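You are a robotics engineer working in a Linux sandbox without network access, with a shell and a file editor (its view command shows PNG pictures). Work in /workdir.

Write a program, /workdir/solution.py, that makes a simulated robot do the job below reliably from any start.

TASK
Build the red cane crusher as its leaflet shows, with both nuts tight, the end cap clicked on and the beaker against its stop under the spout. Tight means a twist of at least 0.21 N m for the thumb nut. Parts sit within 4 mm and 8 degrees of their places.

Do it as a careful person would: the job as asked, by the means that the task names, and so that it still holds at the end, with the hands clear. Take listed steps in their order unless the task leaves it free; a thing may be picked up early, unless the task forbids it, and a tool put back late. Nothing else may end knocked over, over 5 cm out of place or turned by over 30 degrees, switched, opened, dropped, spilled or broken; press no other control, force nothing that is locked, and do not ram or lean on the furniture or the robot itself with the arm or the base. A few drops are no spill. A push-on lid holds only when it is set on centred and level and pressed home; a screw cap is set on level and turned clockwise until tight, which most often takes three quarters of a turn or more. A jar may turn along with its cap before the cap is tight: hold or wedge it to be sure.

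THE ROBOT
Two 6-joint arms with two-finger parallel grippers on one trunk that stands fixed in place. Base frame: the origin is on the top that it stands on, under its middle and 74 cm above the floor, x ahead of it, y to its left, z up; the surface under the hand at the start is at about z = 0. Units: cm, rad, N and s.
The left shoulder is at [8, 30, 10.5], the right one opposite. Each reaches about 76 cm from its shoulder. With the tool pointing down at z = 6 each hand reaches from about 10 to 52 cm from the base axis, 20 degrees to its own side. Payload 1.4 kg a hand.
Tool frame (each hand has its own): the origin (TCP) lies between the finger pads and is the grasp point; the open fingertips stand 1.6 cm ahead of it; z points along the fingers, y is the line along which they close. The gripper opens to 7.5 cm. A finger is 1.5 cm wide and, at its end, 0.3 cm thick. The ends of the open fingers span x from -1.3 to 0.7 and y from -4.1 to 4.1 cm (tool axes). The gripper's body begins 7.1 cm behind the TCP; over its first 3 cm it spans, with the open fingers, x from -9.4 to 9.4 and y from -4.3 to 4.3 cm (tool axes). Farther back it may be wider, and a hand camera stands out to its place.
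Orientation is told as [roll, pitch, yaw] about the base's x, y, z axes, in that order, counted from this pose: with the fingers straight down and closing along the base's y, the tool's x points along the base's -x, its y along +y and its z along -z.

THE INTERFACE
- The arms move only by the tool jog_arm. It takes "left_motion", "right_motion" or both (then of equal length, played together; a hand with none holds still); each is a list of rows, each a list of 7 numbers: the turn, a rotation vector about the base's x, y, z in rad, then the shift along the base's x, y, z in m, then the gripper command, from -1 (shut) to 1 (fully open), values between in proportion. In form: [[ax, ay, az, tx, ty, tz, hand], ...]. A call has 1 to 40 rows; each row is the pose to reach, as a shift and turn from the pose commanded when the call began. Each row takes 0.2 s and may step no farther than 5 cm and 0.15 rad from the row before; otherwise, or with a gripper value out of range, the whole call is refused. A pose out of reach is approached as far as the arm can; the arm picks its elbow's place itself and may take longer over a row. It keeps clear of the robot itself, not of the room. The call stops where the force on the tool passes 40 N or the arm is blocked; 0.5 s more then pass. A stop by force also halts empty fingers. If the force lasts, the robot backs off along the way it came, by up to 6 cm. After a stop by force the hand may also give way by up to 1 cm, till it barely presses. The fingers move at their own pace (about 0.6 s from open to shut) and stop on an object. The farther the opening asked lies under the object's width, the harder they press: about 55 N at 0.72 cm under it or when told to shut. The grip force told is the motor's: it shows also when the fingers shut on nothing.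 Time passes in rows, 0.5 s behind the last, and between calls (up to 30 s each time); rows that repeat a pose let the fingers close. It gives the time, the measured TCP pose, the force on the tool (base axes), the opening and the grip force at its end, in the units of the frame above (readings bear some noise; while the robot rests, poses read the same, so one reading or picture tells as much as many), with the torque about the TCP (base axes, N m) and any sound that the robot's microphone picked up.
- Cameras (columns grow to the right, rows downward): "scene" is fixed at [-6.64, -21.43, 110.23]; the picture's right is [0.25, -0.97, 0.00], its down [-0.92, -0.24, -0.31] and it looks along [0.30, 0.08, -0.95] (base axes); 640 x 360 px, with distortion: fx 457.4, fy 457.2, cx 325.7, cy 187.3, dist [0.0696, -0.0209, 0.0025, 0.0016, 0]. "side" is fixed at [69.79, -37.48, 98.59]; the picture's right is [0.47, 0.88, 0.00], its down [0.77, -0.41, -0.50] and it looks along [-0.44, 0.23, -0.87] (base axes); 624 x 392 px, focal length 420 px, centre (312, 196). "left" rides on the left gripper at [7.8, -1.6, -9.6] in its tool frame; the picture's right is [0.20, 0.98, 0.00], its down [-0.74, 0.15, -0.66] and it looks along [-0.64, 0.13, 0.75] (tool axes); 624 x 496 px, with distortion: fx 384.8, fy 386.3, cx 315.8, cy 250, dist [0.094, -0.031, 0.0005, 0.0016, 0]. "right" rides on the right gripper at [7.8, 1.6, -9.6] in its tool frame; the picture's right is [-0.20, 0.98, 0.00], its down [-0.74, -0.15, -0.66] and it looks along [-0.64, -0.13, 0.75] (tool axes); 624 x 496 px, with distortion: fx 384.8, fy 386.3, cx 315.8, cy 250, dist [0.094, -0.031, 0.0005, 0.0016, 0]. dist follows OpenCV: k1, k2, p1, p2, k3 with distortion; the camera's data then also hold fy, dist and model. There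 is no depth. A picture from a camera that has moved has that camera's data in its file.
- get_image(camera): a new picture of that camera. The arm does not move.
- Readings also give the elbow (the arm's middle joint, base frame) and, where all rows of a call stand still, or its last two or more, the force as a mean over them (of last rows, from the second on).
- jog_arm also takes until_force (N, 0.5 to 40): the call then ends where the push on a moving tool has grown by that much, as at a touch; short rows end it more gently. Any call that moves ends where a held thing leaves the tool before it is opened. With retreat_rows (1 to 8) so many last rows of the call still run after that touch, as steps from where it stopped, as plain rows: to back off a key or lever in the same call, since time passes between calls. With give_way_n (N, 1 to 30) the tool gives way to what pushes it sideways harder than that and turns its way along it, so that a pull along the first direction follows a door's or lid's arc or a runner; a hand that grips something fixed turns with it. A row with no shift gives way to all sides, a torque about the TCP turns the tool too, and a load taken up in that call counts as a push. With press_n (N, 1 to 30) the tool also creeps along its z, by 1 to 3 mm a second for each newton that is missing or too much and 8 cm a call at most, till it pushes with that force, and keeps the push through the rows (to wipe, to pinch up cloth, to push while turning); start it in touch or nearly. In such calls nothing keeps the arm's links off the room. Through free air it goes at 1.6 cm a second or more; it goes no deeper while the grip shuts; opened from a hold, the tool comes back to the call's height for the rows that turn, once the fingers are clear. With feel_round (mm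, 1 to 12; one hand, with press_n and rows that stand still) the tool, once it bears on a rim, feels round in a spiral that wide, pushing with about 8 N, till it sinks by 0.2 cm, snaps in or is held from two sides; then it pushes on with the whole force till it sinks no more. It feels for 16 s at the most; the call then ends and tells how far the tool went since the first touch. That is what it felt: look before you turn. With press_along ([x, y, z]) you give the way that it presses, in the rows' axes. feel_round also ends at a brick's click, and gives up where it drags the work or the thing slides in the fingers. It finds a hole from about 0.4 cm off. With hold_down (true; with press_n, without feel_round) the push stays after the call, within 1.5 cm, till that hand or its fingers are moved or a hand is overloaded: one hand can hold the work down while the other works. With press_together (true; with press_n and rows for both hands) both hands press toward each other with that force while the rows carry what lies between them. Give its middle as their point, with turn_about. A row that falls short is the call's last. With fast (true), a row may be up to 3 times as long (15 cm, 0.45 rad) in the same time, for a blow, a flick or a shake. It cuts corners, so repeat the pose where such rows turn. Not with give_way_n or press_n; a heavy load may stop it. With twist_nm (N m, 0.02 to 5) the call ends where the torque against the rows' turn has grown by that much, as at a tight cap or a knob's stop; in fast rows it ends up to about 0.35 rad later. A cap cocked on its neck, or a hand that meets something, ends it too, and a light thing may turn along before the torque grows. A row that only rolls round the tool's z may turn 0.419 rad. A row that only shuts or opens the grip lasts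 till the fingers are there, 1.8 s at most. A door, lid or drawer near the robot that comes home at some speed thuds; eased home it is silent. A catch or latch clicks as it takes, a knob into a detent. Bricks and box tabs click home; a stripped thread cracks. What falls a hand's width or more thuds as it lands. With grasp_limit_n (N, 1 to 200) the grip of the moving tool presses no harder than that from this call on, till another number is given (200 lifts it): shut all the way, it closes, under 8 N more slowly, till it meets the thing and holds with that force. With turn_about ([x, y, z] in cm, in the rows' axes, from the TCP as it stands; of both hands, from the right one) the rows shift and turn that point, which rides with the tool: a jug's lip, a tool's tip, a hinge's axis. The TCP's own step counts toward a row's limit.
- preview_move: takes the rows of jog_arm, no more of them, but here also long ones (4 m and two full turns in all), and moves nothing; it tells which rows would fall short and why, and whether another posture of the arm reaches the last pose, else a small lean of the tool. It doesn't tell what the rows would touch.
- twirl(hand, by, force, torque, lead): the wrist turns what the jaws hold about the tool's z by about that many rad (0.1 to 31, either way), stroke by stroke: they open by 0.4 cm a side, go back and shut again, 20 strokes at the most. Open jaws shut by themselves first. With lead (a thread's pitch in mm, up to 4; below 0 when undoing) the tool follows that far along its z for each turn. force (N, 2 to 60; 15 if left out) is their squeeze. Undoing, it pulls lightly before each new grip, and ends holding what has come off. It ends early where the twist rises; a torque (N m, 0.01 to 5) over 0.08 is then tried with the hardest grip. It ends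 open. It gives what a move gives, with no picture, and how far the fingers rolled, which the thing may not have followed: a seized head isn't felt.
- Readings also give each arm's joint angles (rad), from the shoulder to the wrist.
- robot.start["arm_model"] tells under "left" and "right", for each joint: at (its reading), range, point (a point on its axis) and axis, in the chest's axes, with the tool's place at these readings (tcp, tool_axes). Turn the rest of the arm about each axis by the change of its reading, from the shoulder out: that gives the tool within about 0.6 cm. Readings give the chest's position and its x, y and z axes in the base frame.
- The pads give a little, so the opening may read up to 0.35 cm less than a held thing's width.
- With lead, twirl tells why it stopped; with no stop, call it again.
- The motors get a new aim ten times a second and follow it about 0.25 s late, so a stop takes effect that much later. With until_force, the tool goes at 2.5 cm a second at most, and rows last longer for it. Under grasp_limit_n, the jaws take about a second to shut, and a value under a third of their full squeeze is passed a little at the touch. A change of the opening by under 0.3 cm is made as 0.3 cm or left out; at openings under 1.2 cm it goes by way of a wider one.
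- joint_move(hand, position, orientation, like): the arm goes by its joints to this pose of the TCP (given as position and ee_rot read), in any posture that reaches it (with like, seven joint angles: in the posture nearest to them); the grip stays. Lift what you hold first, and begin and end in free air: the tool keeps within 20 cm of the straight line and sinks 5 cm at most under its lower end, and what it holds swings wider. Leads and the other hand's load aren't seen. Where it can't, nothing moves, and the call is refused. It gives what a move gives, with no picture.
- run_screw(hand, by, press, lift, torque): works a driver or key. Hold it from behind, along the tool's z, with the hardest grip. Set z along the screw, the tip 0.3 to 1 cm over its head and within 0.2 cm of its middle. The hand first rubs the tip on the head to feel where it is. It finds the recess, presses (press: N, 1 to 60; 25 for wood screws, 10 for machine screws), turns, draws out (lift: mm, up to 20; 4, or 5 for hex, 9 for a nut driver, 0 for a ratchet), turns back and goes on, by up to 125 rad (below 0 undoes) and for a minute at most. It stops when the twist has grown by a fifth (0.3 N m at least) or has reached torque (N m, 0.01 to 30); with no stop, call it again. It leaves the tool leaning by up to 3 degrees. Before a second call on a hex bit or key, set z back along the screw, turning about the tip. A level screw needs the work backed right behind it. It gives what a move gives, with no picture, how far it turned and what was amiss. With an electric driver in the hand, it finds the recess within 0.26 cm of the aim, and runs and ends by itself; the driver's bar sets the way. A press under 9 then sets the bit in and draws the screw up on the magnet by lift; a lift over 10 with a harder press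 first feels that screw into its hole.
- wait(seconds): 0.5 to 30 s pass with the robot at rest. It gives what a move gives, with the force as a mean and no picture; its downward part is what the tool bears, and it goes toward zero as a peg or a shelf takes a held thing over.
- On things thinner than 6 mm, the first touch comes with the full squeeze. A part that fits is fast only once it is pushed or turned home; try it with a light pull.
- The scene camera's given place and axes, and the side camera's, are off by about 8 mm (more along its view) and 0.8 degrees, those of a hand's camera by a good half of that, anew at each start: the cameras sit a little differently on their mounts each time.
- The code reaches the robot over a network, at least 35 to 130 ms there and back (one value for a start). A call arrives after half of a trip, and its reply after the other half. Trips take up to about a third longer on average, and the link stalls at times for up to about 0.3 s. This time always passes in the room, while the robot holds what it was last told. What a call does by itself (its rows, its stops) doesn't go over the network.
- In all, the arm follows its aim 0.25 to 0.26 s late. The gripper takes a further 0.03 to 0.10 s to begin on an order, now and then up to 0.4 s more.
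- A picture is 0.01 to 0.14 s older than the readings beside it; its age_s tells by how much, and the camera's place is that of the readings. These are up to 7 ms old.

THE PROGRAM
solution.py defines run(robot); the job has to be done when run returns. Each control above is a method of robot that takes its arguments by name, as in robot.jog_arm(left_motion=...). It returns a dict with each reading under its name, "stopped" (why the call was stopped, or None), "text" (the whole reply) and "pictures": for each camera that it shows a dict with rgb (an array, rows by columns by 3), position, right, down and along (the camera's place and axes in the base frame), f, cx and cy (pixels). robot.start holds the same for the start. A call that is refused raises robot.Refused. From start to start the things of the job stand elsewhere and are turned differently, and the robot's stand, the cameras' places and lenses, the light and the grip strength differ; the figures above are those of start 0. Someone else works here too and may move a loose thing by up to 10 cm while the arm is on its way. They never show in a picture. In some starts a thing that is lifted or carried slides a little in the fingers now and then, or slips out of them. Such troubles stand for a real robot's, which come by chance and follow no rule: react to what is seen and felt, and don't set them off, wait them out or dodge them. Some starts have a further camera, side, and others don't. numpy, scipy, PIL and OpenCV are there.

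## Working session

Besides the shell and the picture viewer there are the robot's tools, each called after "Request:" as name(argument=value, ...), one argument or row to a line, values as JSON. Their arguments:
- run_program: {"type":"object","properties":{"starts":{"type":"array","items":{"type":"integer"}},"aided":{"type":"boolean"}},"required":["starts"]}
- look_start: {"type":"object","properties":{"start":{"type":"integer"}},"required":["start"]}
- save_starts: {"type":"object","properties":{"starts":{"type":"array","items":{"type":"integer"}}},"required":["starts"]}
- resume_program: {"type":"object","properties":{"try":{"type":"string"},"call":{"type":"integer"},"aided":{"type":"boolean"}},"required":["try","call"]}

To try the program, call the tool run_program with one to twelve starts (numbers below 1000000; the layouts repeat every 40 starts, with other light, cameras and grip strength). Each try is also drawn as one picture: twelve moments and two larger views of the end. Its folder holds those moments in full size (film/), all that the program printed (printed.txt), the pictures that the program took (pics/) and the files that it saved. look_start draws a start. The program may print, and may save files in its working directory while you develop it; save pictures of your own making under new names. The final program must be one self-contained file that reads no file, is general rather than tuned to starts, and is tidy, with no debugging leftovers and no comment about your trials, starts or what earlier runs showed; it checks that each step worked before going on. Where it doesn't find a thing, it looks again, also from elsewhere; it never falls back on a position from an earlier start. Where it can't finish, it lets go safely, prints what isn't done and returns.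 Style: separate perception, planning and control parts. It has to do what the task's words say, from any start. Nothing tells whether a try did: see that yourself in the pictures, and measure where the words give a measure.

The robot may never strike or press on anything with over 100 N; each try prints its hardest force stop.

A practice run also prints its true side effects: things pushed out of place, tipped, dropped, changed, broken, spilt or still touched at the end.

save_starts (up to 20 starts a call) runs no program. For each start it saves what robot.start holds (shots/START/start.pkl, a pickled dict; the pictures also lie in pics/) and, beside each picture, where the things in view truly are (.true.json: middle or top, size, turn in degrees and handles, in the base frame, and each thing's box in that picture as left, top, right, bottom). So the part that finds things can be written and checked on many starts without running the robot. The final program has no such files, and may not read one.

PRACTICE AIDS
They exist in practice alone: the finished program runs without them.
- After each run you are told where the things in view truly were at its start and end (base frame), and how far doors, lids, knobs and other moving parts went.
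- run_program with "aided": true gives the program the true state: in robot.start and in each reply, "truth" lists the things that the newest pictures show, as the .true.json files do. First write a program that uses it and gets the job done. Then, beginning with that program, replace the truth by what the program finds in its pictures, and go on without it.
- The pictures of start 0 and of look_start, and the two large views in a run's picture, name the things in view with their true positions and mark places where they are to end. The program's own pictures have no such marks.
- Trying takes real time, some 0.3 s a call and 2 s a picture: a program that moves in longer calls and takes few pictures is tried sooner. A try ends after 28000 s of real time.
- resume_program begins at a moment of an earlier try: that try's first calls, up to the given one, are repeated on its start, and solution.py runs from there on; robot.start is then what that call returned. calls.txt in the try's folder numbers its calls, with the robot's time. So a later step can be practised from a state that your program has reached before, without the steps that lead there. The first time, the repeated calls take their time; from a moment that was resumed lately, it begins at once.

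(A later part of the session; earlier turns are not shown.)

View /workdir/tmp/a.png

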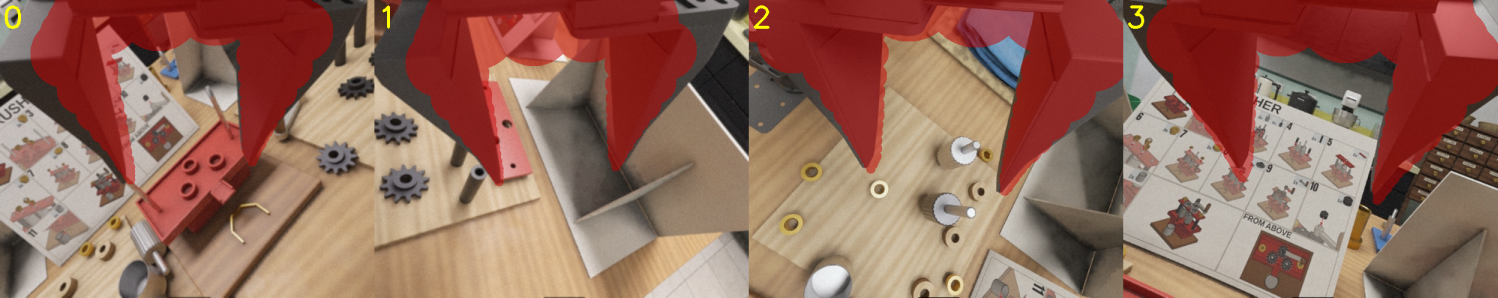

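```bash
cd /workdir; cat > tmp/p.py <<'E'
import sys;sys.path.insert(0,'dev');from sub import *
sub('d_',"""        self.rgb, self.hand, self.read, self.frame, self.robot_balls = shot["rgb"], hand, read, frame, robot_balls
""","""        self.rgb, self.hand, self.read, self.frame = shot["rgb"], hand, read, frame
        self.own_balls = carry(inverse(frame.world()), robot_balls[0]), robot_balls[1]
""")
sub('d_',"""    def project(self, points):""","""    @property
    def robot_balls(self):
        return carry(self.frame.world(), self.own_balls[0]), self.own_balls[1]

    def project(self, points):""")
sub('d_',"""            balls, radii = self.robot_balls[0] - self.eye(), self.robot_balls[1] + pad
            rays = points[seen] - self.eye()
""","""            balls, radii = self.own_balls[0], self.own_balls[1] + pad
            rays = carry(inverse(self.frame.world()), points[seen])
""")
sub('d_',"""    @property
    def robot_balls(self):
        return carry(self.frame.world(), self.own_balls[0]), self.own_balls[1]

""","")
sub('d_',"""        middles, radii = self.robot_balls
        pixels, depths = self.project(middles)
        ranges = norm(middles - self.eye())
""","""        middles, radii = self.own_balls
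        (pixels, depths), ranges = self.project(carry(self.frame.world(), middles)), norm(middles)
""")
sub('d_',"self.own_balls","self.robot_balls",0)
E
python3 tmp/p.py; grep -n robot_balls src/*.py dev/*.py | cut -c1-150; python3 tmp/m1.py
```

```text
src/d_sight.py:36:    def __init__(self, shot, hand, read, frame, robot_balls):
src/d_sight.py:38:        self.robot_balls = carry(inverse(frame.world()), robot_balls[0]), robot_balls[1]
src/d_sight.py:78:            balls, radii = self.robot_balls[0], self.robot_balls[1] + pad
src/d_sight.py:89:        middles, radii = self.robot_balls
```

View /workdir/tmp/a.png

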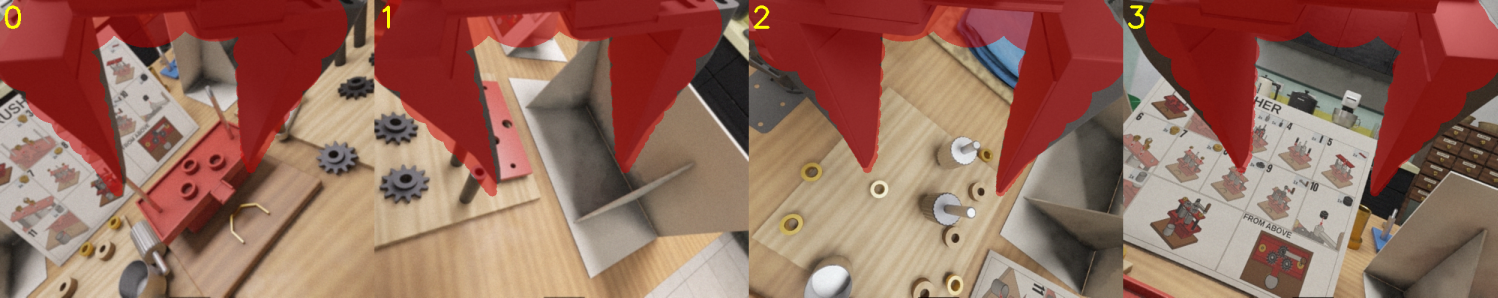

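```bash
cd /workdir; cat > tmp/p.py <<'E'
import sys;sys.path.insert(0,'dev');from sub import *
sub('d_',"""        self.robot_balls = carry(inverse(frame.world()), robot_balls[0]), robot_balls[1]
""","""        self.place_robot(robot_balls)
""")
sub('d_',"""    def eye(self):""","""    def place_robot(self, balls):
        \"\"\"Keeps the balls of the robot's pieces, each as middles and radii, in the camera's frame.\"\"\"
        middles, radii = (np.concatenate(column) for column in zip(*balls))
        self.robot_balls = carry(inverse(self.frame.world()), middles), radii

    def eye(self):""")
sub('h_path',"""    balls = tuple(np.concatenate(both) for both in zip(arm.balls(posture, space.riding), other_arm))
""","""    balls = arm.balls(posture, space.riding), other_arm
""")
sub('i_',"""        balls = tuple(np.concatenate(both) for both in zip(*[self.balls(h) for h in HANDS]))
        return Picture(shot, hand, self.read(hand), frame, balls)""","""        return Picture(shot, hand, self.read(hand), frame, [self.balls(each) for each in HANDS])""")
sub('/workdir/dev/lib.py',"tuple(np.concatenate(b) for b in zip(*B)))","B)")
sub('/workdir/dev/lib.py',"P.append(oldpic(d,M))\n","P.append(oldpic(d,M));P[-1].d=d\n")
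sub('/workdir/dev/lib.py',"C._place_cameras();return P,M,C,b","C._place_cameras();reball(P,M);return P,M,C,b")
sub('/workdir/dev/lib.py',"def tbase(s):","""def reball(P,M):
    for p in P: p.place_robot([M[k].balls(M[k].true_joints(p.d['q'][k]),hand_balls(k,p.d['last'][k+'_opening'])) for k in HANDS])
def tbase(s):""")
E
python3 tmp/p.py; python3 tmp/m1.py; (python3 tmp/d5.py 3 8 12 15 16 18 > tmp/o1 &  python3 tmp/d5.py 19 21 23 30 34 37 > tmp/o2; wait); cat tmp/o1 tmp/o2
```

```text
3 18s 75 ['bus', 'lon', 'thu', 'gea', 'cra'] 73 bl27,-43 gr27,-42 br41,33 gr48,22 gr48,30 gr47,37 bl55,46 br16,-29 bl46,36 gr25,-17 ta47,-49 ta46,37 ta57,-23 ta48,-25 ta26,-44 ta47,57 ta53,-49 ta47,45 ta27,-25 ta47,-19
8 18s 66 ['sho', 'sle', 'gea', 'cra', 'end'] 82 gr36,7 bl26,-46 bl21,-23 bl26,-37 gr27,-45 gr21,-23 bl54,35 gr27,-37 gr49,14 bl17,-46 bl52,-56 gr49,3 ta30,53 gr48,22 bl52,-33 gr33,-31 ta22,-23 ta34,7 ta57,26 gr17,-46
12 19s 73 ['bus', 'lon', 'gea', 'cra'] 81 bl39,7 bl22,-5 gr22,-4 bl48,71 bl12,-17 gr38,8 gr13,-17 ta36,89 bl53,70 ta52,74 ta45,73 br15,55 gr30,3 ta45,86 ta13,-17 ta41,44 ta44,-25 ta44,66 br5,89 ta43,-20
15 18s 72 ['bus', 'lon', 'sho', 'gea', 'cra', 'end'] 90 br46,8 bl28,-39 bl25,-51 bl28,-29 gr26,-51 gr29,-28 gr28,-39 gr51,13 gr51,22 gr51,-15 gr51,1 gr46,27 bl53,-33 bl53,35 ta45,27 ta46,21 gr35,-21 ta31,53 bl48,23 ta28,-28
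16 18s 77 ['bus', 'sho', 'thu', 'gea', 'cra'] 88 br36,27 bl29,-49 bl29,-57 gr32,9 gr29,-57 br17,-49 gr50,-13 gr34,-3 gr28,-49 gr50,-1 bl28,-40 gr28,-41 gr50,7 bl54,25 gr51,-28 ta29,9 bl53,-43 gr35,-44 ta49,27 ta48,-38
18 17s 71 ['bus', 'sho', 'gea', 'cra'] 77 bl17,-62 gr17,-62 gr38,-34 bl24,-53 bl39,-34 gr24,-53 gr50,4 gr49,-10 br44,-3 gr14,40 bl51,25 gr50,13 gr28,-36 ta47,-39 ta47,-44 bl51,-44 ta47,-51 ta48,26 ta47,33 ta48,42
19 18s 75 ['bus', 'lon', 'gea', 'cra'] 86 bl42,-27 bl24,-41 gr49,2 gr50,13 br43,8 gr27,-24 bl27,-24 gr23,-41 gr42,-27 gr50,21 bl57,-34 gr31,-33 bl47,24 ta12,30 ta47,26 ta47,24 ta27,-24 ta47,-33 ta47,48 ta47,-28
21 18s 78 ['lon', 'gea', 'cra', 'bea'] 102 gr25,-40 bl18,-25 gr17,-25 bl26,-40 bl53,34 gr24,-50 bl25,-50 bl56,34 gr12,42 gr47,11 gr33,-33 gr13,47 ta12,39 gr47,19 ta48,33 bl57,-32 ta49,52 ta47,-34 ta48,38 bl57,-57
23 19s 78 ['bus', 'lon', 'sho', 'gea', 'cra'] 87 gr9,57 bl27,-10 br37,23 gr27,-10 gr48,36 bl28,-19 ta9,56 gr49,11 gr25,-26 gr27,-18 bl25,-26 gr49,25 bl8,56 gr34,-10 ta47,34 gr13,-30 ta35,68 ta47,37 ta31,68 ta47,64
30 19s 83 ['lon', 'sho', 'gea', 'cra', 'end'] 99 gr29,55 gr9,49 bl16,-14 gr24,-15 bl24,-15 gr49,25 gr17,-14 bl16,-42 ta29,54 ta11,48 bl52,-46 gr34,66 ta39,66 gr49,33 gr39,66 ta33,66 gr23,66 gr33,-20 ta24,66 gr16,-42
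34 21s 79 ['lon', 'sho', 'sle', 'thu', 'gea', 'cra'] 88 gr35,31 br18,-23 gr35,41 bl19,-52 bl26,-37 gr19,-51 bl51,-56 gr25,-37 gr49,-14 gr48,2 ta33,42 ta34,32 bl51,38 gr47,22 bl55,36 ta19,-50 gr32,-29 ta47,38 bl33,30 ta32,-34
37 17s 77 ['sho', 'thu', 'cra'] 91 br15,2 gr34,74 ta27,37 bl51,-26 gr38,84 gr28,84 bl55,66 bl29,84 ta39,84 bl39,84 gr47,14 ta24,84 gr33,2 ta47,-30 ta47,-22 ta55,-30 ta47,4 ta22,-20 ta33,73 ta47,-26
```

View /workdir/tmp/a.png

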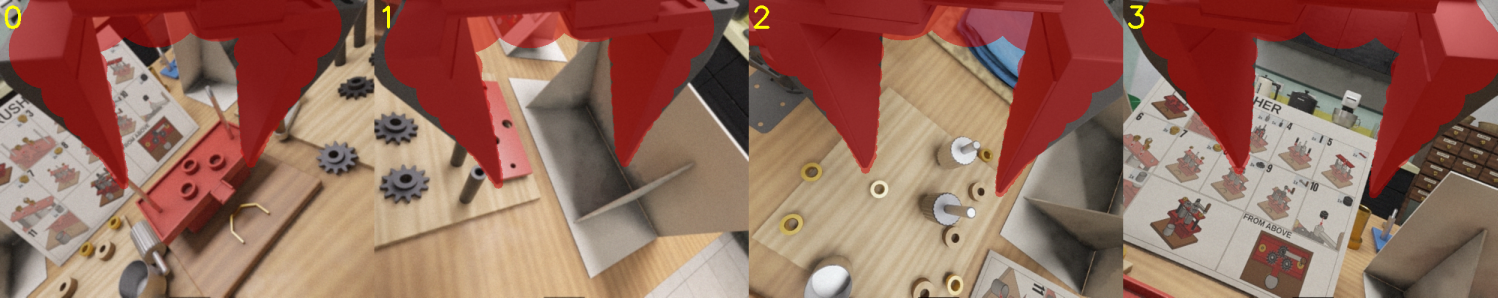

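```bash
cd /workdir; sed -n '/^def find_tray/,/^def find_base/p' src/f_find.py; cat > src/j_scout.py <<'E'
def cells(xs, ys, z=2.0):
    """Points over a part of the table, but for the robot's feet."""
    points = Chart((xs[0], ys[0]), (xs[1], ys[1]), 3.0).points(z).reshape(-1, 3)
    return points[np.min([norm(points[:, :2] - foot) for foot in ((0, 0), (6, 30), (6, -30))], 0) > 6]


class Scout(Hands):
    """Looks round with the hands' cameras till it knows where everything is."""
    CLOSE = 29.0

    def look(self, hand, *wishes, tries=300):
        """Takes pictures for wishes, each told as points, number of views, distances and earlier pictures."""
        space, lens, pictures = self.space(hand), self.drive.lenses[hand], []
        views = [q for points, count, distances, earlier in wishes
                 for q in plan_views(space, lens, points, count, distances, self.rng, self.scene.screens(), earlier, tries)]
        for q in in_short_order(self.drive.joints(hand), views):
            with contextlib.suppress(Trouble):
                self.go(hand, q, FULL_OPENING)
                pictures.append(self.drive.picture(hand))
        return pictures

    def survey(self):
        """Calibrates the arms and finds the base, the fixtures and the parts."""
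        for hand in HANDS:
            across = heading(np.pi / 2 - SIDE[hand] * self.drive.joints(hand)[0])
            self.drive.reach(hand, nudged(self.drive.tool(hand), np.r_[-0.45 * across, -2, 0, 13]), 10.0)
        pictures = []
        for turn in range(3):
            try:
                self.sweep(pictures, ("right", "left") if turn % 2 == 0 else ("left", "right"))
                self.calibrate(pictures)
                break
            except Trouble:
                if turn == 2:
                    raise
        find_fixtures(self.scene, pictures)
        self.unseen, self.floor = [], 0.0
        y = self.scene.base.frame.at[1, 3]
        self.search(pictures, (3, y - 58), (60, y + 62))

    def sweep(self, pictures, order):
        """Adds pictures from high up, by each hand in turn, of the base, the leaflet and that hand's side."""
        self.park(order[1])
        pictures += self.look(order[0], (cells((18, 42), (-25, 36), 8.0), 4, (36, 55), ()))
        x, y = find_tray(pictures)[:2, 3]
        leaflet = np.array([(50 + z / 2, y + along, z) for along in range(-4, 30, 5) for z in (3, 10, 17, 24)])
        for hand in order:
            count, side = (14, (y - 2, y + 61)) if hand == "left" else (11, (y - 56, y + 12))
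            self.park(OTHER[hand])
            pictures += self.look(hand, (cells((x - 7, x + 7), (y - 8, y + 8), 8.0), 4, (24, 48), ()),
                                  (leaflet, 4, (26, 55), ()), (cells((5, 57), side), count, (26, 48), pictures), tries=500)

    def calibrate(self, pictures):
        def place_robot():
            for picture in pictures:
                postures = {picture.hand: self.arms[picture.hand].true_joints(picture.read), OTHER[picture.hand]: PARK}
                picture.place_robot([self.arms[h].balls(q, hand_balls(h, FULL_OPENING)) for h, q in postures.items()])

        calibration = Calibration(self.arms, pictures)
        place_robot()
        self.scene.base = Part(BASE, Frame(calibration.anchor(BASE.shape, find_base(pictures)), None))
        self.scene.wood = wood_hues(pictures)
        for picture in pictures:
            picture.frame.cov = None

    def close_views(self, spot, pictures):
        """Adds to the pictures till three show a spot from near by; returns those that do."""
        screens = self.scene.screens()
        points = spot + np.r_[2.5 * heading(np.arange(5) * 2 * np.pi / 5), [Z]]

        def good():
            return [picture for picture in pictures if norm(picture.eye() - spot) < self.CLOSE
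                    and picture.shows(points, 15).mean() > 0.8 and unhidden(points, picture.eye(), screens).mean() > 0.6]

        hands = [hand for hand in sorted(HANDS, key=lambda h: -SIDE[h] * spot[1]) if hand not in self.held]
        for hand in hands:
            if len(good()) < (3 if hand == hands[0] else 2):
                if norm(self.drive.balls(OTHER[hand])[0] - spot).min() < 25 and OTHER[hand] not in self.held:
                    self.park(OTHER[hand])
                pictures += self.look(hand, (points, 3 - len(good()), (15, 26), good()), tries=150)
        return good()

    def inspect(self, spot, kinds, pictures):
        """Finds out from close views which of the kinds lies at a spot."""
        views = self.close_views(spot, pictures)
        views += [picture for picture in best_views(pictures, spot, 2.0, 3, self.scene.screens()) if picture not in views]
        match = identify(self.scene, views, spot, kinds, True)
        if match.fit < 0.85:
            match = max(match, identify(self.scene, views, spot, kinds, False), key=lambda found: found.evidence)
        log("inspect", spot, len(views), match.part and match.part.kind.name, match.evidence, match.fit)
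        return accept(self.scene, match, 0.62, 60)

    def search(self, pictures, low, high, on_crusher=False):
        """Finds the missing parts in a zone: the plain ones in the given pictures, the others by close views."""
        scene = self.scene
        spots, dim = spots_in(scene, pictures, low, high, on_crusher)
        for tint, spot in spots[:80]:
            if tint != "busy" and kinds_at(scene, tint, spot):
                accept(scene, identify(scene, pictures, spot, kinds_at(scene, tint, spot), tint != "red"), 0.72, 70)
        tried = []
        for tint, spot in spots:
            kinds = kinds_at(scene, tint, spot)
            kinds = [kind for kind in kinds if all(norm(spot - at) > 1.6 or kind not in those for at, those in tried)]
            if kinds and len(tried) < 30:
                self.beware([at for shade, at in spots if shade == "tall" and kinds_at(scene, shade, at)])
                tried.append((spot, kinds))
                self.inspect(spot, kinds, pictures)
        self.unseen, self.floor = [], 0.0

    def beware(self, tall_spots):
        """Keeps the hands over the parts that are not found yet."""
        self.unseen, self.floor = [tube(3, 0, 15.6, at=spot[:2]) for spot in tall_spots], 8.5
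E
cat > tmp/p.py <<'E'
import sys;sys.path.insert(0,'dev');from sub import *
sub('a_',"import functools\n","import contextlib\nimport functools\n")
sub('d_',"size = self.focal[0] * radii[k] / depths[k] * (1 + ranges[k] / depths[k]) / 2","size = self.focal[0] * radii[k] * ranges[k] / depths[k] ** 2")
sub('f_',"""    base: Part
    wood: tuple
""","""    base: Part = None
    wood: tuple = None
""")
sub('f_',"""        return self.fixtures() + [s for part in [self.base] + self.parts if part not in without for s in part.solids()]
""","""        return self.fixtures() + [s for part in self.things(without) for s in part.solids()]
""")
sub('f_',"""                + [s for part in [self.base] + self.parts if part not in without for s in part.screens()])""","""                + [s for part in self.things(without) for s in part.screens()])""")
sub('f_',"""    def fixtures(self):""","""    def things(self, without):
        return [part for part in [self.base] + self.parts if part and part not in without]

    def fixtures(self):""")
sub('j_hands',"""        self.arms, self.scene, self.held = self.drive.arms, None, {}
""","""        self.arms, self.scene, self.held = self.drive.arms, Scene(), {}
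        self.unseen, self.floor = [block((43, 90), (-100, 100), (0, 27.5))], 19.0
""")
sub('j_hands',"""        return Space(self.arms[hand], self.riding(hand, *openings), self.scene.solids(without), self.balls(OTHER[hand]))
""","""        return Space(self.arms[hand], self.riding(hand, *openings), self.scene.solids(without) + self.unseen,
                     self.balls(OTHER[hand]), self.floor)

    def park(self, hand):
        if travel_between(self.drive.joints(hand), PARK) > 0.1:
            self.go(hand, PARK, tidy=False)
""")
sub('j_hands',"""            self.go(OTHER[hand], PARK, tidy=False)

    def go""","""            self.park(OTHER[hand])

    def go""")
sub('j_hands',"""            if not tidy or travel_between(drive.joints(OTHER[hand]), PARK) < 0.1:
                raise
            self.go(OTHER[hand], PARK, tidy=False)
""","""            if not tidy:
                raise
            self.park(OTHER[hand])
""")
sub('h_path',"screens=(), earlier=(), start=None, tries=60):","screens, earlier, tries):")
sub('h_path',"""        if start is not None:
            merit = merit / (1 + 0.12 * travel_between(q, chosen[-1] if chosen else start))
""","")
sub('h_path',"""each from another side than the views before it,
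    in the order in which to take them. `earlier` are pictures that were taken already.""","""each from another side than the views before it.
    `earlier` are pictures that were taken already.""")
sub('k_',"class Worker(Hands):","class Worker(Scout):")
E
python3 tmp/p.py; cat > tmp/m2.py <<'E'
exec(open('/workdir/dev/lib.py').read())
for s in map(int,sys.argv[1:]):
    _,M0,_,b0=anchored(s)
    P,M,C=calib(f'012_start{s}');t=time.process_time();reball(P,M);b=C.anchor(BASE.shape,find_base(P))
    q=np.array([0.2,.5,1.3,1.2,1.5,0.])
    print(s,'%.0fs'%(time.process_time()-t),step_between(b0,b)*[57,57,57,1,1,1],*[step_between(inverse(b0)@M0[h].tool(M0[h].true_joints(q)),inverse(b)@M[h].tool(M[h].true_joints(q)))*[57,57,57,1,1,1] for h in HANDS], '%.2f'%agreement([Outline(p,BASE.shape,Frame(b,None)) for p in P])[0], '%.2f'%agreement([Outline(p,BASE.shape,Frame(b0,None)) for p in _ ])[0] if 0 else '')
E
python3 tmp/m2.py 3 8 12 15 16 18 > tmp/o1 &  python3 tmp/m2.py 19 21 23 30 34 37 > tmp/o2; wait; cat tmp/o1 tmp/o2
```

```text
def find_tray(pictures):
    """The pose of the base's red tray on the table, roughly and but for half a turn."""
    chart = Chart((6, -36), (52, 46), 0.5)
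    tints, seen = overview(pictures, wood_hues(pictures), chart, [8.3])
    redness = (tints["red"][0] - 0.3) * ramp(seen[0], 0, 0.3)
    fit, at = find_rectangle(chart, redness, (10.5, 4.5), np.arange(0, 180, 3) * DEG, (10, 46), (-32, 42), 2.5)
    if fit < 0.15:
        raise Trouble("the crusher's base is not to be seen")
    return at


def find_base(pictures):
3 5s [0.   0.   0.02 0.01 0.03 0.  ] [ 0.06 -0.03 -0.03  0.04  0.06  0.02] [-0.02  0.03 -0.02  0.03 -0.   -0.04] 0.62 
8 5s [-0.    0.   -0.08 -0.04 -0.    0.  ] [-0.05 -0.    0.05  0.01 -0.04 -0.02] [-0.08  0.01  0.05 -0.07  0.09 -0.17] 0.62 
12 5s [ 0.   -0.    0.01 -0.02 -0.02 -0.  ] [ 0.01 -0.08 -0.02  0.01 -0.01  0.  ] [-0.01 -0.06 -0.   -0.04  0.03  0.04] 0.62 
15 5s [-0.   -0.   -0.06 -0.02 -0.05 -0.  ] [ 0.19 -0.07 -0.02 -0.11  0.1   0.03] [ 0.09  0.01  0.05 -0.02 -0.02  0.03] 0.61 
16 5s [-0.    0.   -0.29 -0.05  0.05  0.  ] [-0.24 -0.01  0.28  0.06 -0.01 -0.19] [-0.18  0.09  0.25 -0.07  0.07 -0.24] 0.53 
18 5s [ 0.   -0.    0.   -0.01  0.07 -0.  ] [-0.02  0.05 -0.02 -0.04  0.01 -0.01] [ 0.03  0.03 -0.01 -0.04 -0.12  0.16] 0.61 
19 5s [ 0.   -0.   -0.24 -0.01 -0.03 -0.  ] [-0.48 -0.21  0.24 -0.05 -0.06 -0.15] [-0.49  0.02  0.25 -0.08  0.06 -0.13] 0.63 
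21 5s [ 0.   -0.    0.03 -0.02 -0.   -0.  ] [-0.04 -0.05 -0.02 -0.    0.01  0.04] [-0.04 -0.08 -0.06  0.01 -0.01 -0.03] 0.64 
23 5s [ 0.   -0.    0.1  -0.08  0.01 -0.  ] [ 0.28 -0.09 -0.07 -0.04  0.03 -0.06] [ 0.2  -0.27 -0.1   0.09  0.09  0.08] 0.58 
30 5s [0.   0.   0.02 0.12 0.04 0.  ] [ 0.17 -0.02 -0.03  0.01 -0.    0.02] [ 0.29 -0.06 -0.05  0.03 -0.01  0.12] 0.64 
34 5s [ 0.   -0.    0.07 -0.06  0.03  0.  ] [ 0.16  0.   -0.02 -0.06 -0.08 -0.07] [ 0.13  0.02 -0.03 -0.03 -0.05  0.  ] 0.61 
37 5s [-0.    0.   -0.02 -0.01 -0.    0.  ] [ 0.07  0.08  0.01  0.    0.01 -0.03] [ 0.11  0.08  0.03 -0.04  0.07 -0.11] 0.65 
```

```bash
cd /workdir; cat > tmp/m3.py <<'E'
exec(open('/workdir/tmp/t9.py').read().split("if __name__")[0])
import inspect,textwrap
src=open('/workdir/src/e_calib.py').read()
def heights(s,P,b):
    G=gauge(s,b);out=[]
    for p in P: p.frame.cov=None
    for t in truth(s):
        if t['name'] in TN and t['tilt']<2 and TN[t['name']].fold==0:
            k=TN[t['name']];c=carry(G,t['centre']);at=pose(c-k.shape.middle);V=best_views(P,c,2,8,())
            at=seek(k.shape,at,V[:5],lattice(*[np.arange(-.7,.71,.1)]*3))[1]
            w,f,fr=refine(k.shape,at,V,(),doubt(.01,.5),(3,3,2.5,2,2))
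            if f>.6: out.append(np.r_[c[:2]-b[:2,3],carry(fr.at,k.shape.middle)-c])
    o=np.array(out);return o
for s in map(int,sys.argv[1:]):
    row=[]
    for n in (0,6,12,30):
        if n==0: P,M,C,b=anchored(s)
        else:
            exec(src.replace('[:6]','[:%d]'%n));P,M,C=calib(f'012_start{s}');reball(P,M);b=C.anchor(BASE.shape,find_base(P));reball(P,M)
        o=heights(s,P,b);L=o[:,1]>0
        row.append('%5.2f %5.2f (%.2f)'%(np.median(o[L,4]),np.median(o[~L,4]),np.std(o[:,4])))
    print(s,' | '.join(row),flush=True)
E
python3 tmp/m3.py 3 8 12 15 16 18 > tmp/o1 &  python3 tmp/m3.py 19 21 23 30 34 37 > tmp/o2; wait; cat tmp/o1 tmp/o2
```

```text
3 -0.10 -0.04 (0.05) | -0.07 -0.02 (0.05) | -0.08 -0.03 (0.05) | -0.06 -0.08 (0.04)
8 -0.10 -0.00 (0.07) | -0.10  0.01 (0.07) | -0.08  0.00 (0.07) | -0.09 -0.00 (0.06)
12  0.05 -0.20 (0.11) |  0.02 -0.13 (0.07) |  0.03 -0.18 (0.09) |  0.02 -0.22 (0.11)
15  0.06  0.01 (0.07) |  0.07 -0.15 (0.12) |  0.13 -0.14 (0.15) |  0.13 -0.14 (0.15)
16  0.01 -0.12 (0.16) |  0.00 -0.34 (0.19) | -0.00 -0.10 (0.15) |  0.01 -0.09 (0.17)
18  0.07  0.03 (0.03) |  0.06 -0.03 (0.06) |  0.11  0.05 (0.05) |  0.11  0.05 (0.05)
19 -0.12  0.10 (0.12) | -0.07  0.18 (0.14) | -0.05  0.10 (0.11) | -0.07  0.14 (0.13)
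21 -0.04 -0.05 (0.02) | -0.03  0.00 (0.03) | -0.04 -0.04 (0.02) | -0.04 -0.02 (0.02)
23 -0.22  0.20 (0.18) | -0.43  0.34 (0.34) | -0.09  0.02 (0.08) | -0.09  0.02 (0.08)
30 -0.12  0.03 (0.07) | -0.12  0.09 (0.09) | -0.15  0.04 (0.08) | -0.16  0.08 (0.10)
34 -0.09 -0.08 (0.06) | -0.11 -0.07 (0.08) | -0.16 -0.05 (0.09) | -0.14 -0.06 (0.07)
37 -0.15  0.02 (0.08) | -0.12 -0.10 (0.04) | -0.10 -0.05 (0.04) | -0.12  0.01 (0.07)
```

```bash
cd /workdir; cat > tmp/p.py <<'E'
import sys;sys.path.insert(0,'dev');from sub import *
between('e_',"    def anchor(","    def _place_cameras",'''    def anchor(self, things, reaches):
        """Ties the fit to things that stand level on the table, and corrects their poses."""
        frames = [Frame(thing.frame.at, doubt([0.02 * DEG, 0.02 * DEG, 0.2], [3, 3, 0.01])) for thing in things]
        priors = {frame: frame.at for frame in frames}
        for before, reach in zip((np.inf, *reaches), reaches):
            if before > 3:
                outlines = [outline for thing, frame in zip(things, frames) for outline in self._showing(thing, frame)]
            self._improve(0.5, outlines, priors, reach)
        for thing, frame in zip(things, frames):
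            thing.frame.at = frame.at

    def _showing(self, thing, frame):
        """A thing's outlines in the pictures of each hand that show the most of it."""
        shape, count = thing.kind.shape, 12 if thing.kind is BASE else 4
        outlines = [Outline(p, shape, frame) for p in self.pictures if p.faces(thing.middle(), shape.size)]
        outlines.sort(key=lambda outline: -len(outline.rows) / outline.stride * outline.share)
        return [outline for hand in HANDS for outline in [o for o in outlines if o.picture.hand == hand][:count]
                if outline.share > 0.2]

''')
between('j_scout',"        pictures = []\n        for turn","    def sweep",'''        pictures, scene = [], self.scene
        for turn in range(3):
            try:
                self.sweep(pictures, ("right", "left") if turn % 2 == 0 else ("left", "right"))
                calibration = self.calibrate(pictures)
                break
            except Trouble:
                if turn == 2:
                    raise
        find_fixtures(scene, pictures)
        y = scene.base.frame.at[1, 3]
        spots = find_plain_parts(scene, pictures, (3, y - 58), (60, y + 62))
        level = [part for part in scene.parts if part.kind is not GEAR and abs(part.frame.at[2, 2]) > 0.9999]
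        calibration.anchor([scene.base] + level, (3, 3, 2.5, 2, 1.6))
        self.examine(spots, pictures)

''')
between('j_scout',"    def calibrate(","    def close_views",'''    def calibrate(self, pictures):
        calibration = Calibration(self.arms, pictures)
        for picture in pictures:
            postures = {picture.hand: self.arms[picture.hand].true_joints(picture.read), OTHER[picture.hand]: PARK}
            picture.place_robot([self.arms[h].balls(q, hand_balls(h, FULL_OPENING)) for h, q in postures.items()])
        base = Part(BASE, Frame(find_base(pictures), None))
        calibration.anchor([base], (20, 10, 5, 3, 3, 3, 3, 3, 3, 2.5, 2.5, 2))
        self.scene.base, self.scene.wood = base, wood_hues(pictures)
        for picture in pictures:
            picture.frame.cov = None
        return calibration

''')
between('j_scout',"    def search(",None,'''    def examine(self, spots, pictures, most=30):
        """Inspects spots at which missing parts may lie, keeping the hands over whatever may stand there."""
        tried = []
        for tint, spot in spots:
            kinds = [kind for kind in kinds_at(self.scene, tint, spot)
                     if all(norm(spot - at) > 1.6 or kind not in those for at, those in tried)]
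            if kinds and len(tried) < most:
                self.floor, self.unseen = 8.0, [tube(3, 0, 15.6, at=at[:2]) for shade, at in spots
                                                if shade == "tall" and {*kinds_at(self.scene, shade, at)} - {SLEEVE}]
                tried.append((spot, kinds))
                self.inspect(spot, kinds, pictures)
        self.floor, self.unseen = 0.0, []
''')
s=open('/workdir/src/f_find.py').read()
s+='''
def find_plain_parts(scene, pictures, low, high, on_crusher=False):
    """Adds the missing parts that pictures of a zone show beyond doubt. Returns the spots at which others may lie."""
    spots, dim = spots_in(scene, pictures, low, high, on_crusher)
    for tint, spot in spots[:80]:
        if tint != "busy" and kinds_at(scene, tint, spot):
            accept(scene, identify(scene, pictures, spot, kinds_at(scene, tint, spot), tint != "red"), 0.72, 70)
    return spots

'''
open('/workdir/src/f_find.py','w').write(s)
E
python3 tmp/p.py; cat > tmp/m3.py <<'E'
exec(open('/workdir/tmp/t9.py').read().split("if __name__")[0])
def heights(s,P,b):
    G=gauge(s,b);out=[]
    for p in P: p.frame.cov=None
    for t in truth(s):
        if t['name'] in TN and t['tilt']<2 and TN[t['name']].fold==0:
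            k=TN[t['name']];c=carry(G,t['centre']);at=pose(c-k.shape.middle);V=best_views(P,c,2,8,())
            at=seek(k.shape,at,V[:5],lattice(*[np.arange(-.7,.71,.1)]*3))[1]
            w,f,fr=refine(k.shape,at,V,(),doubt(.01,.5),(3,3,2.5,2,2))
            if f>.6: out.append(np.r_[c[:2]-b[:2,3],carry(fr.at,k.shape.middle)-c])
    o=np.array(out);L=o[:,1]>0
    return '%5.2f %5.2f (%.2f) xy %.2f'%(np.median(o[L,4]),np.median(o[~L,4]),np.std(o[:,4]),np.median(norm(o[:,2:4])))
for s in map(int,sys.argv[1:]):
    P,M,C=calib(f'012_start{s}');reball(P,M);t=time.process_time();B=Part(BASE,Frame(find_base(P),None));C.anchor([B],(20, 10, 5, 3, 3, 3, 3, 3, 3, 2.5, 2.5, 2));t1=time.process_time()-t
    a=heights(s,P,B.frame.at);S=Scene(B,wood_hues(P));find_fixtures(S,P);y=B.frame.at[1,3]
    find_plain_parts(S,P,(3, y - 58), (60, y + 62));t=time.process_time()
    C.anchor([B]+[p for p in S.parts if p.kind is not GEAR and abs(p.frame.at[2,2])>.9999],(3,3,2.5,2,1.6))
    print(s,'%.0fs %.0fs'%(t1,time.process_time()-t),a,'|',heights(s,P,B.frame.at),len(S.parts),flush=True)
E
python3 tmp/m3.py 3 8 12 15 16 18 > tmp/o1 &  python3 tmp/m3.py 19 21 23 30 34 37 > tmp/o2; wait; cat tmp/o1 tmp/o2
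```

```text
3 5s 2s -0.07 -0.06 (0.05) xy 0.10 | -0.10 -0.07 (0.03) xy 0.17 15
8 6s 2s -0.10 -0.01 (0.09) xy 0.09 | -0.08 -0.07 (0.06) xy 0.17 12
12 5s 1s  0.05 -0.18 (0.10) xy 0.14 | -0.04 -0.10 (0.05) xy 0.15 7
15 5s 2s  0.14 -0.16 (0.16) xy 0.28 | -0.03 -0.07 (0.04) xy 0.22 12
16 6s 2s -0.01 -0.10 (0.15) xy 0.29 |  0.01 -0.08 (0.05) xy 0.08 12
18 6s 2s  0.10  0.06 (0.05) xy 0.25 | -0.00 -0.08 (0.05) xy 0.28 14
19 6s 2s -0.04  0.12 (0.13) xy 0.38 | -0.11 -0.05 (0.05) xy 0.29 15
21 6s 2s -0.03 -0.03 (0.02) xy 0.09 | -0.05 -0.07 (0.02) xy 0.12 14
23 5s 2s -0.13  0.02 (0.09) xy 0.22 | -0.08 -0.02 (0.04) xy 0.10 13
30 5s 2s -0.17  0.06 (0.10) xy 0.21 | -0.10 -0.06 (0.03) xy 0.24 13
34 6s 3s -0.15 -0.07 (0.09) xy 0.10 | -0.08 -0.09 (0.04) xy 0.11 14
37 6s 2s -0.10 -0.03 (0.05) xy 0.21 | -0.08 -0.07 (0.04) xy 0.23 17
```

```bash
cd /workdir; cat > tmp/m4.py <<'E'
exec(open('/workdir/tmp/t9.py').read().split("if __name__")[0])
log=lambda *a:print(*a)
for s in map(int,sys.argv[1:]):
    P,M,C=calib(f'012_start{s}');reball(P,M);B=Part(BASE,Frame(find_base(P),None));C.anchor([B],(20, 10, 5, 3, 3, 3, 3, 3, 3, 2.5, 2.5, 2));b=B.frame.at
    for p in P: p.frame.cov=None
    S=Scene(B,wood_hues(P));find_fixtures(S,P);S0=loadS(s)
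    for S in (S,S0): print(s,' '.join('%.1f,%.1f,%.0f:%.2f'%(f.at[0,3],f.at[1,3]-b[1,3],yaw_of(f.at)/DEG,agreement([Outline(p,sh,f,S.screens()[21:]) for p in best_views(P,carry(f.at,sh.middle),12,10,())])[0]) for sh,f in S.boards+S.stands),len(S.clutter))
E
python3 tmp/m4.py 3 8 12 15 16 18 > tmp/o1 &  python3 tmp/m4.py 19 21 23 30 34 37 > tmp/o2; wait; cat tmp/o1 tmp/o2
```

```text
3 29.1,30.5,1:0.66 30.8,-31.8,-0:0.60 47.1,10.2,-5:0.57 65.4,55.4,-180:0.47 65.5,-38.6,-180:0.68 6
19 30.5,29.0,1:0.67 28.0,-32.0,-14:0.61 49.4,10.3,-3:0.72 65.9,54.8,179:0.71 64.6,-39.2,179:0.76 4Traceback (most recent call last):
  File "/workdir/tmp/m4.py", line 7, in <module>
    for S in (S,S0): print(s,' '.join('%.1f,%.1f,%.0f:%.2f'%(f.at[0,3],f.at[1,3]-b[1,3],yaw_of(f.at)/DEG,agreement([Outline(p,sh,f,S.screens()[21:]) for p in best_views(P,carry(f.at,sh.middle),12,10,())])[0]) for sh,f in S.boards+S.stands),len(S.clutter))
                             ~~~~~~~~^^^^^^^^^^^^^^^^^^^^^^^^^^^^^^^^^^^^^^^^^^^^^^^^^^^^^^^^^^^^^^^^^^^^^^^^^^^^^^^^^^^^^^^^^^^^^^^^^^^^^^^^^^^^^^^^^^^^^^^^^^^^^^^^^^^^^^^^^^^^^^^^^^^^^^^^^^^^^^^^^^^^^^^^^^^^^^^^^^^^^^^^^^^^^^^^^^^^^^^^^^
  File "/workdir/tmp/m4.py", line 7, in <genexpr>
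    for S in (S,S0): print(s,' '.join('%.1f,%.1f,%.0f:%.2f'%(f.at[0,3],f.at[1,3]-b[1,3],yaw_of(f.at)/DEG,agreement([Outline(p,sh,f,S.screens()[21:]) for p in best_views(P,carry(f.at,sh.middle),12,10,())])[0]) for sh,f in S.boards+S.stands),len(S.clutter))
                                                                                                                    ~~~~~~~^^^^^^^^^^^^^^^^^^^^^^^^^
  File "/workdir/tmp/all.py", line 742, in __init__
    rows = shape.edges(eye)
  File "/workdir/tmp/all.py", line 411, in edges
    for solid, into, line in self.sides:
                             ^^^^^^^^^^
AttributeError: 'Shape' object has no attribute 'sides'. Did you mean: 'size'?
Traceback (most recent call last):
  File "/workdir/tmp/m4.py", line 7, in <module>
    for S in (S,S0): print(s,' '.join('%.1f,%.1f,%.0f:%.2f'%(f.at[0,3],f.at[1,3]-b[1,3],yaw_of(f.at)/DEG,agreement([Outline(p,sh,f,S.screens()[21:]) for p in best_views(P,carry(f.at,sh.middle),12,10,())])[0]) for sh,f in S.boards+S.stands),len(S.clutter))
                             ~~~~~~~~^^^^^^^^^^^^^^^^^^^^^^^^^^^^^^^^^^^^^^^^^^^^^^^^^^^^^^^^^^^^^^^^^^^^^^^^^^^^^^^^^^^^^^^^^^^^^^^^^^^^^^^^^^^^^^^^^^^^^^^^^^^^^^^^^^^^^^^^^^^^^^^^^^^^^^^^^^^^^^^^^^^^^^^^^^^^^^^^^^^^^^^^^^^^^^^^^^^^^^^^^^
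  File "/workdir/tmp/m4.py", line 7, in <genexpr>
    for S in (S,S0): print(s,' '.join('%.1f,%.1f,%.0f:%.2f'%(f.at[0,3],f.at[1,3]-b[1,3],yaw_of(f.at)/DEG,agreement([Outline(p,sh,f,S.screens()[21:]) for p in best_views(P,carry(f.at,sh.middle),12,10,())])[0]) for sh,f in S.boards+S.stands),len(S.clutter))
                                                                                                                    ~~~~~~~^^^^^^^^^^^^^^^^^^^^^^^^^
  File "/workdir/tmp/all.py", line 742, in __init__
    rows = shape.edges(eye)
  File "/workdir/tmp/all.py", line 411, in edges
    for solid, into, line in self.sides:
                             ^^^^^^^^^^
AttributeError: 'Shape' object has no attribute 'sides'. Did you mean: 'size'?
```

```bash
cd /workdir; sed -i 's/;S0=loadS(s)/;S0=unpack(s)/; s/^log=lambda.*/def unpack(s):\n    d=pickle.load(open(f"tmp\/scene{s}.pkl","rb"));S=Scene(Part(BASE,Frame(d["base"],None)));S.boards=[(BOARDS[k],Frame(a,None)) for k,a in d["boards"]];S.stands=[(STAND,Frame(a,None)) for a in d["stands"]];return S/' tmp/m4.py; python3 tmp/m4.py 3 8 12 15 16 18 > tmp/o1 &  python3 tmp/m4.py 19 21 23 30 34 37 > tmp/o2; wait; cat tmp/o1 tmp/o2
```

```text
3 29.1,30.5,1:0.66 30.8,-31.8,-0:0.60 47.1,10.2,-5:0.57 65.4,55.4,-180:0.47 65.5,-38.6,-180:0.68 6
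3 29.2,30.5,1:0.63 30.8,-31.8,-0:0.58 47.2,9.9,-5:0.49 65.5,55.5,-180:0.49 65.6,-38.6,-180:0.68 0
8 31.3,29.7,-0:0.59 30.6,-31.2,-0:0.56 49.2,9.5,3:0.63 65.5,56.0,-180:0.68 65.4,-38.3,180:0.72 4
8 31.3,29.8,-0:0.58 30.6,-31.2,-0:0.55 49.2,9.5,3:0.64 65.6,56.0,-180:0.65 65.5,-38.3,180:0.70 0
12 26.0,-34.2,-6:0.58 44.8,9.8,-0:0.19 61.5,56.1,180:0.72 61.3,-38.3,180:0.73 7
12 26.2,29.6,-6:0.66 26.1,-34.2,-6:0.58 44.7,4.1,-0:0.19 61.6,56.1,180:0.72 61.3,-38.2,180:0.72 0
15 31.5,29.4,-0:0.66 32.2,-32.0,-3:0.63 51.0,9.5,-2:0.61 66.6,54.9,180:0.59 65.9,-38.8,179:0.66 4
15 31.5,29.4,-0:0.66 31.9,-32.1,-3:0.52 51.3,9.4,-2:0.62 66.5,55.0,180:0.58 66.0,-38.7,180:0.65 0
16 30.3,29.6,-0:0.47 32.4,-32.1,3:0.53 50.4,9.0,2:0.56 66.4,56.3,178:0.54 65.8,-36.3,-180:0.53 4
16 30.2,29.4,0:0.45 32.5,-32.4,3:0.46 50.4,9.1,2:0.55 66.3,56.4,179:0.64 65.8,-36.5,180:0.52 0
18 30.6,29.2,-1:0.67 28.3,-31.9,-2:0.50 49.7,12.9,-4:0.52 65.8,54.8,179:0.80 64.4,-39.4,179:0.62 4
18 30.6,29.2,-1:0.65 28.2,-32.1,-2:0.47 49.3,9.5,-4:0.51 65.9,54.7,179:0.79 64.4,-39.5,179:0.60 0
19 30.5,29.0,1:0.67 28.0,-32.0,-14:0.61 49.4,10.3,-3:0.72 65.9,54.8,179:0.71 64.6,-39.2,179:0.76 4
19 30.5,29.1,1:0.67 28.1,-32.1,-14:0.60 49.5,10.3,-3:0.71 65.9,54.9,179:0.69 64.6,-39.3,179:0.73 0
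21 30.9,30.6,-1:0.61 28.6,-33.8,-11:0.70 47.5,6.6,-1:0.45 66.1,56.0,179:0.84 64.4,-38.1,179:0.60 6
21 30.9,30.6,-1:0.61 28.6,-33.8,-11:0.70 47.6,9.4,-1:0.51 66.2,56.0,179:0.82 64.5,-38.2,179:0.59 0
23 30.2,29.8,0:0.64 31.5,-28.0,-0:0.65 48.6,6.8,-2:0.46 64.9,55.8,-180:0.55 65.0,-38.2,180:0.62 4
23 30.3,30.0,0:0.56 31.5,-28.0,-0:0.63 48.8,7.8,-2:0.52 65.0,55.6,180:0.54 65.1,-38.2,-180:0.54 0
30 30.7,30.6,-2:0.73 28.2,-33.2,-3:0.61 48.6,11.8,-2:0.69 65.2,55.8,180:0.39 65.6,-38.3,-180:0.76 6
30 30.5,30.6,-2:0.61 28.1,-33.2,-3:0.54 48.3,10.3,-2:0.49 64.0,53.8,179:0.30 65.4,-38.3,-180:0.72 0
34 30.2,30.5,1:0.58 29.0,-31.3,2:0.59 47.8,10.9,2:0.65 64.7,56.1,180:0.61 64.3,-37.7,180:0.69 8
34 30.2,30.5,1:0.58 29.1,-31.3,2:0.57 47.9,10.1,2:0.59 64.8,56.2,180:0.60 64.4,-38.0,180:0.67 0
37 30.6,31.4,-0:0.64 30.6,-29.8,4:0.68 48.9,11.3,-5:0.69 65.7,57.4,180:0.73 64.9,-37.2,180:0.80 6
37 30.6,31.4,-0:0.64 30.7,-29.8,4:0.66 48.9,11.3,-5:0.69 65.7,57.4,180:0.73 65.0,-37.2,179:0.80 0
```

```bash
cd /workdir; cat > tmp/m5.py <<'E'
exec(open('/workdir/dev/lib.py').read())
ims=[]
for s in map(int,sys.argv[1:]):
    P,M,C,b=anchored(s);S=Scene(Part(BASE,Frame(b,None)),wood_hues(P));y=b[1,3]
    chart=Chart((-6,y-85),(72,y+95),0.5);tints,seen=overview(P,S.wood,chart,[0.,BOARD_TOP],S.screens())
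    pale = np.minimum(tints["pale"][1], 0.6) * (1 - tints["red"][1]) + 0.5 * tints["red"][1]
    for side in (1,-1):
        f,at=find_rectangle(chart, pale, (14, 14), np.arange(-21, 22, 1.5) * DEG, (16, 38), sorted((y + 20 * side, y + 44 * side)));print(s,f,at[:2,3]-(0,y),yaw_of(at)/DEG)
    for v in (pale/.6,tints['grey'][0]): ims.append(cv2.cvtColor(np.uint8(255*np.clip(v,0,1))[::-1,::-1],cv2.COLOR_GRAY2BGR))
mont(ims,2,'tmp/a.png',2)
E
python3 tmp/m5.py 12 21
```

```text
12 0.13459066 [26.5 41. ] 0.0
12 0.19383611 [ 26. -34.] -6.0
21 0.21414208 [31.  30.5] 0.0
21 0.21610643 [ 29. -34.] -10.5
```

View /workdir/tmp/a.png

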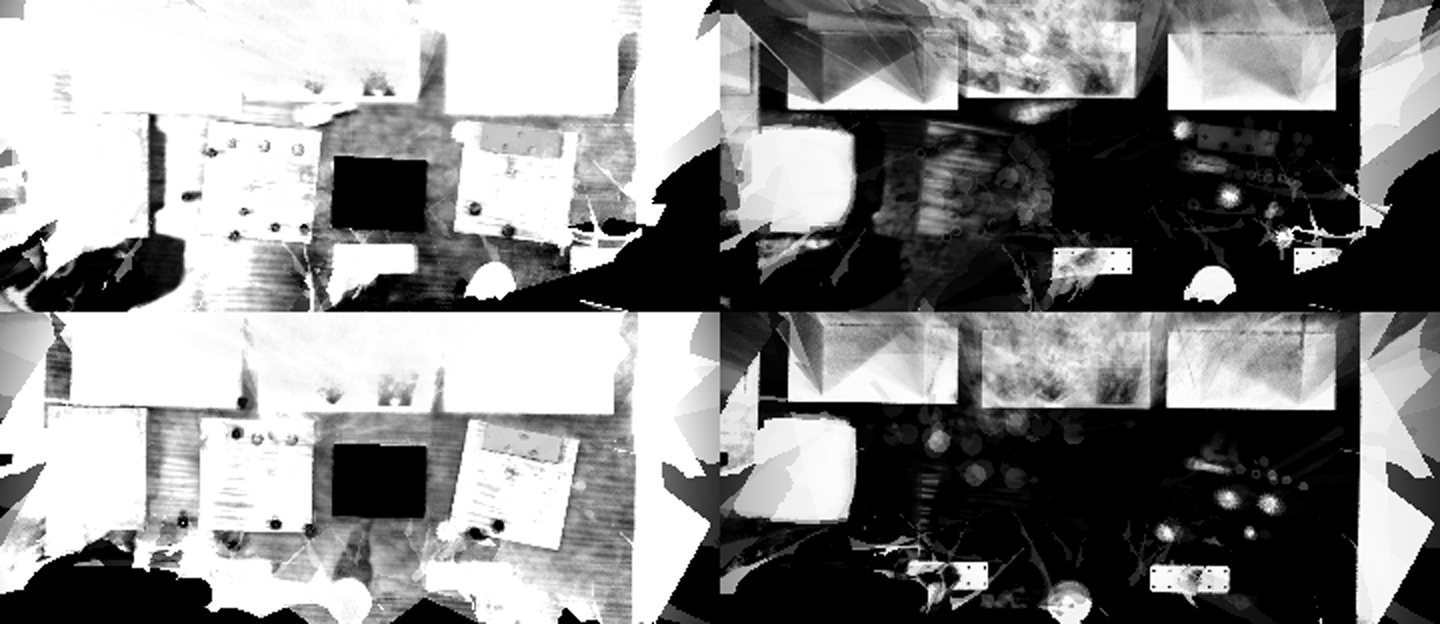

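```bash
cd /workdir; cat > tmp/p.py <<'E'
import sys;sys.path.insert(0,'dev');from sub import *
between('f_',"        ys = sorted((y + 20 * side","        if fit > 0.3:",'''        spans = [(y + middle * side - 3.5, y + middle * side + 3.5) for middle in (31, 25, 37)]
        starts = [find_rectangle(chart, pale, (14, 14), np.arange(-21, 22, 1.5) * DEG, (16, 38), ys)[1] for ys in spans]
        fit, frame = placed(shape, starts, (1, 1))
''')
between('f_',"        starts = [at @ pose((17.2 if turn","        scene.stands.append",'''        fit, frame = 0.0, None
        for back in (0, 3, -3, 6):
            if fit < 0.42:
                starts = [at @ pose((back + (17.2 if turn else 0), along, 0)) @ spin(turn) for along in (0, -4, 4)]
                fit, frame = max(placed(STAND, starts, (1.5, 2.2)), (fit, frame), key=lambda found: found[0])
''')
E
python3 tmp/p.py; sed -i 's/for S in (S,S0):/for S in (S,):/' tmp/m4.py;  time (python3 tmp/m4.py 3 8 12 15 16 18 > tmp/o1 &  python3 tmp/m4.py 19 21 23 30 34 37 > tmp/o2; wait); cat tmp/o1 tmp/o2
cat > tmp/s2.py <<'E'
def dump_scene(W,f):
    S=W.scene
    pickle.dump(dict(values={h:W.arms[h].values for h in HANDS},base=S.base.frame.at,wood=S.wood,boards=[(1 if len(sh.fine)>1 else -1,fr.at) for sh,fr in S.boards],stands=[fr.at for _,fr in S.stands],clutter=[(c.at,c.half,c.round) for c in S.clutter],parts=[(p.kind.name,p.frame.at) for p in S.parts]),open(f,'wb'))
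def run(robot):
    robot=Spy(robot);W=Worker(robot);t0=time.time()
    try: W.survey()
    except Exception as e: devlog(traceback.format_exc());print(repr(e))
    dump_scene(W,'scene.pkl');save_state(W,robot,'survey')
    print(len(robot.meta),'pics %.0f real %.0f cpu %.0f sim'%(time.time()-t0,time.process_time(),W.drive.readings['time_s']),[k.name for k in W.scene.missing()])
E
./mk.sh tmp/s2.py
```

```text
3 29.1,30.5,1:0.66 30.8,-31.8,-0:0.60 47.1,10.2,-5:0.57 65.4,55.4,-180:0.47 65.5,-38.6,-180:0.68 6
8 31.3,29.7,-0:0.59 30.6,-31.2,-0:0.56 49.2,9.5,3:0.63 65.5,56.0,-180:0.68 65.4,-38.3,180:0.72 4
12 26.1,29.6,-6:0.66 26.0,-34.2,-6:0.58 47.0,11.9,-0:0.66 61.5,56.1,180:0.72 61.3,-38.3,180:0.73 6
15 31.5,29.4,-0:0.66 32.2,-32.0,-3:0.63 51.0,9.5,-2:0.61 66.6,54.9,180:0.59 65.9,-38.8,179:0.66 4
16 30.3,29.6,-0:0.47 32.4,-32.1,3:0.53 50.4,9.0,2:0.56 66.4,56.3,178:0.54 65.8,-36.3,-180:0.53 4
18 30.6,29.2,-1:0.67 28.3,-31.9,-2:0.50 49.7,12.9,-4:0.52 65.8,54.8,179:0.80 64.4,-39.4,179:0.62 4
19 30.5,29.0,1:0.67 28.0,-32.0,-14:0.61 49.4,10.3,-3:0.72 65.9,54.8,179:0.71 64.6,-39.2,179:0.76 4
21 30.9,30.6,-1:0.61 28.6,-33.8,-11:0.70 47.5,6.6,-1:0.45 66.1,56.0,179:0.84 64.4,-38.1,179:0.60 6
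23 30.2,29.8,0:0.64 31.5,-28.0,-0:0.65 48.6,6.8,-2:0.46 64.9,55.8,-180:0.55 65.0,-38.2,180:0.62 4
30 30.7,30.6,-2:0.73 28.2,-33.2,-3:0.61 48.6,11.8,-2:0.69 65.2,55.8,180:0.39 65.6,-38.3,-180:0.76 6
34 30.2,30.5,1:0.58 29.0,-31.3,2:0.59 47.8,10.9,2:0.65 64.7,56.1,180:0.61 64.3,-37.7,180:0.69 8
37 30.6,31.4,-0:0.64 30.6,-29.8,4:0.68 48.9,11.3,-5:0.69 65.7,57.4,180:0.73 64.9,-37.2,180:0.80 6
real	1m2.121s
user	2m0.402s
sys	0m1.949s
```

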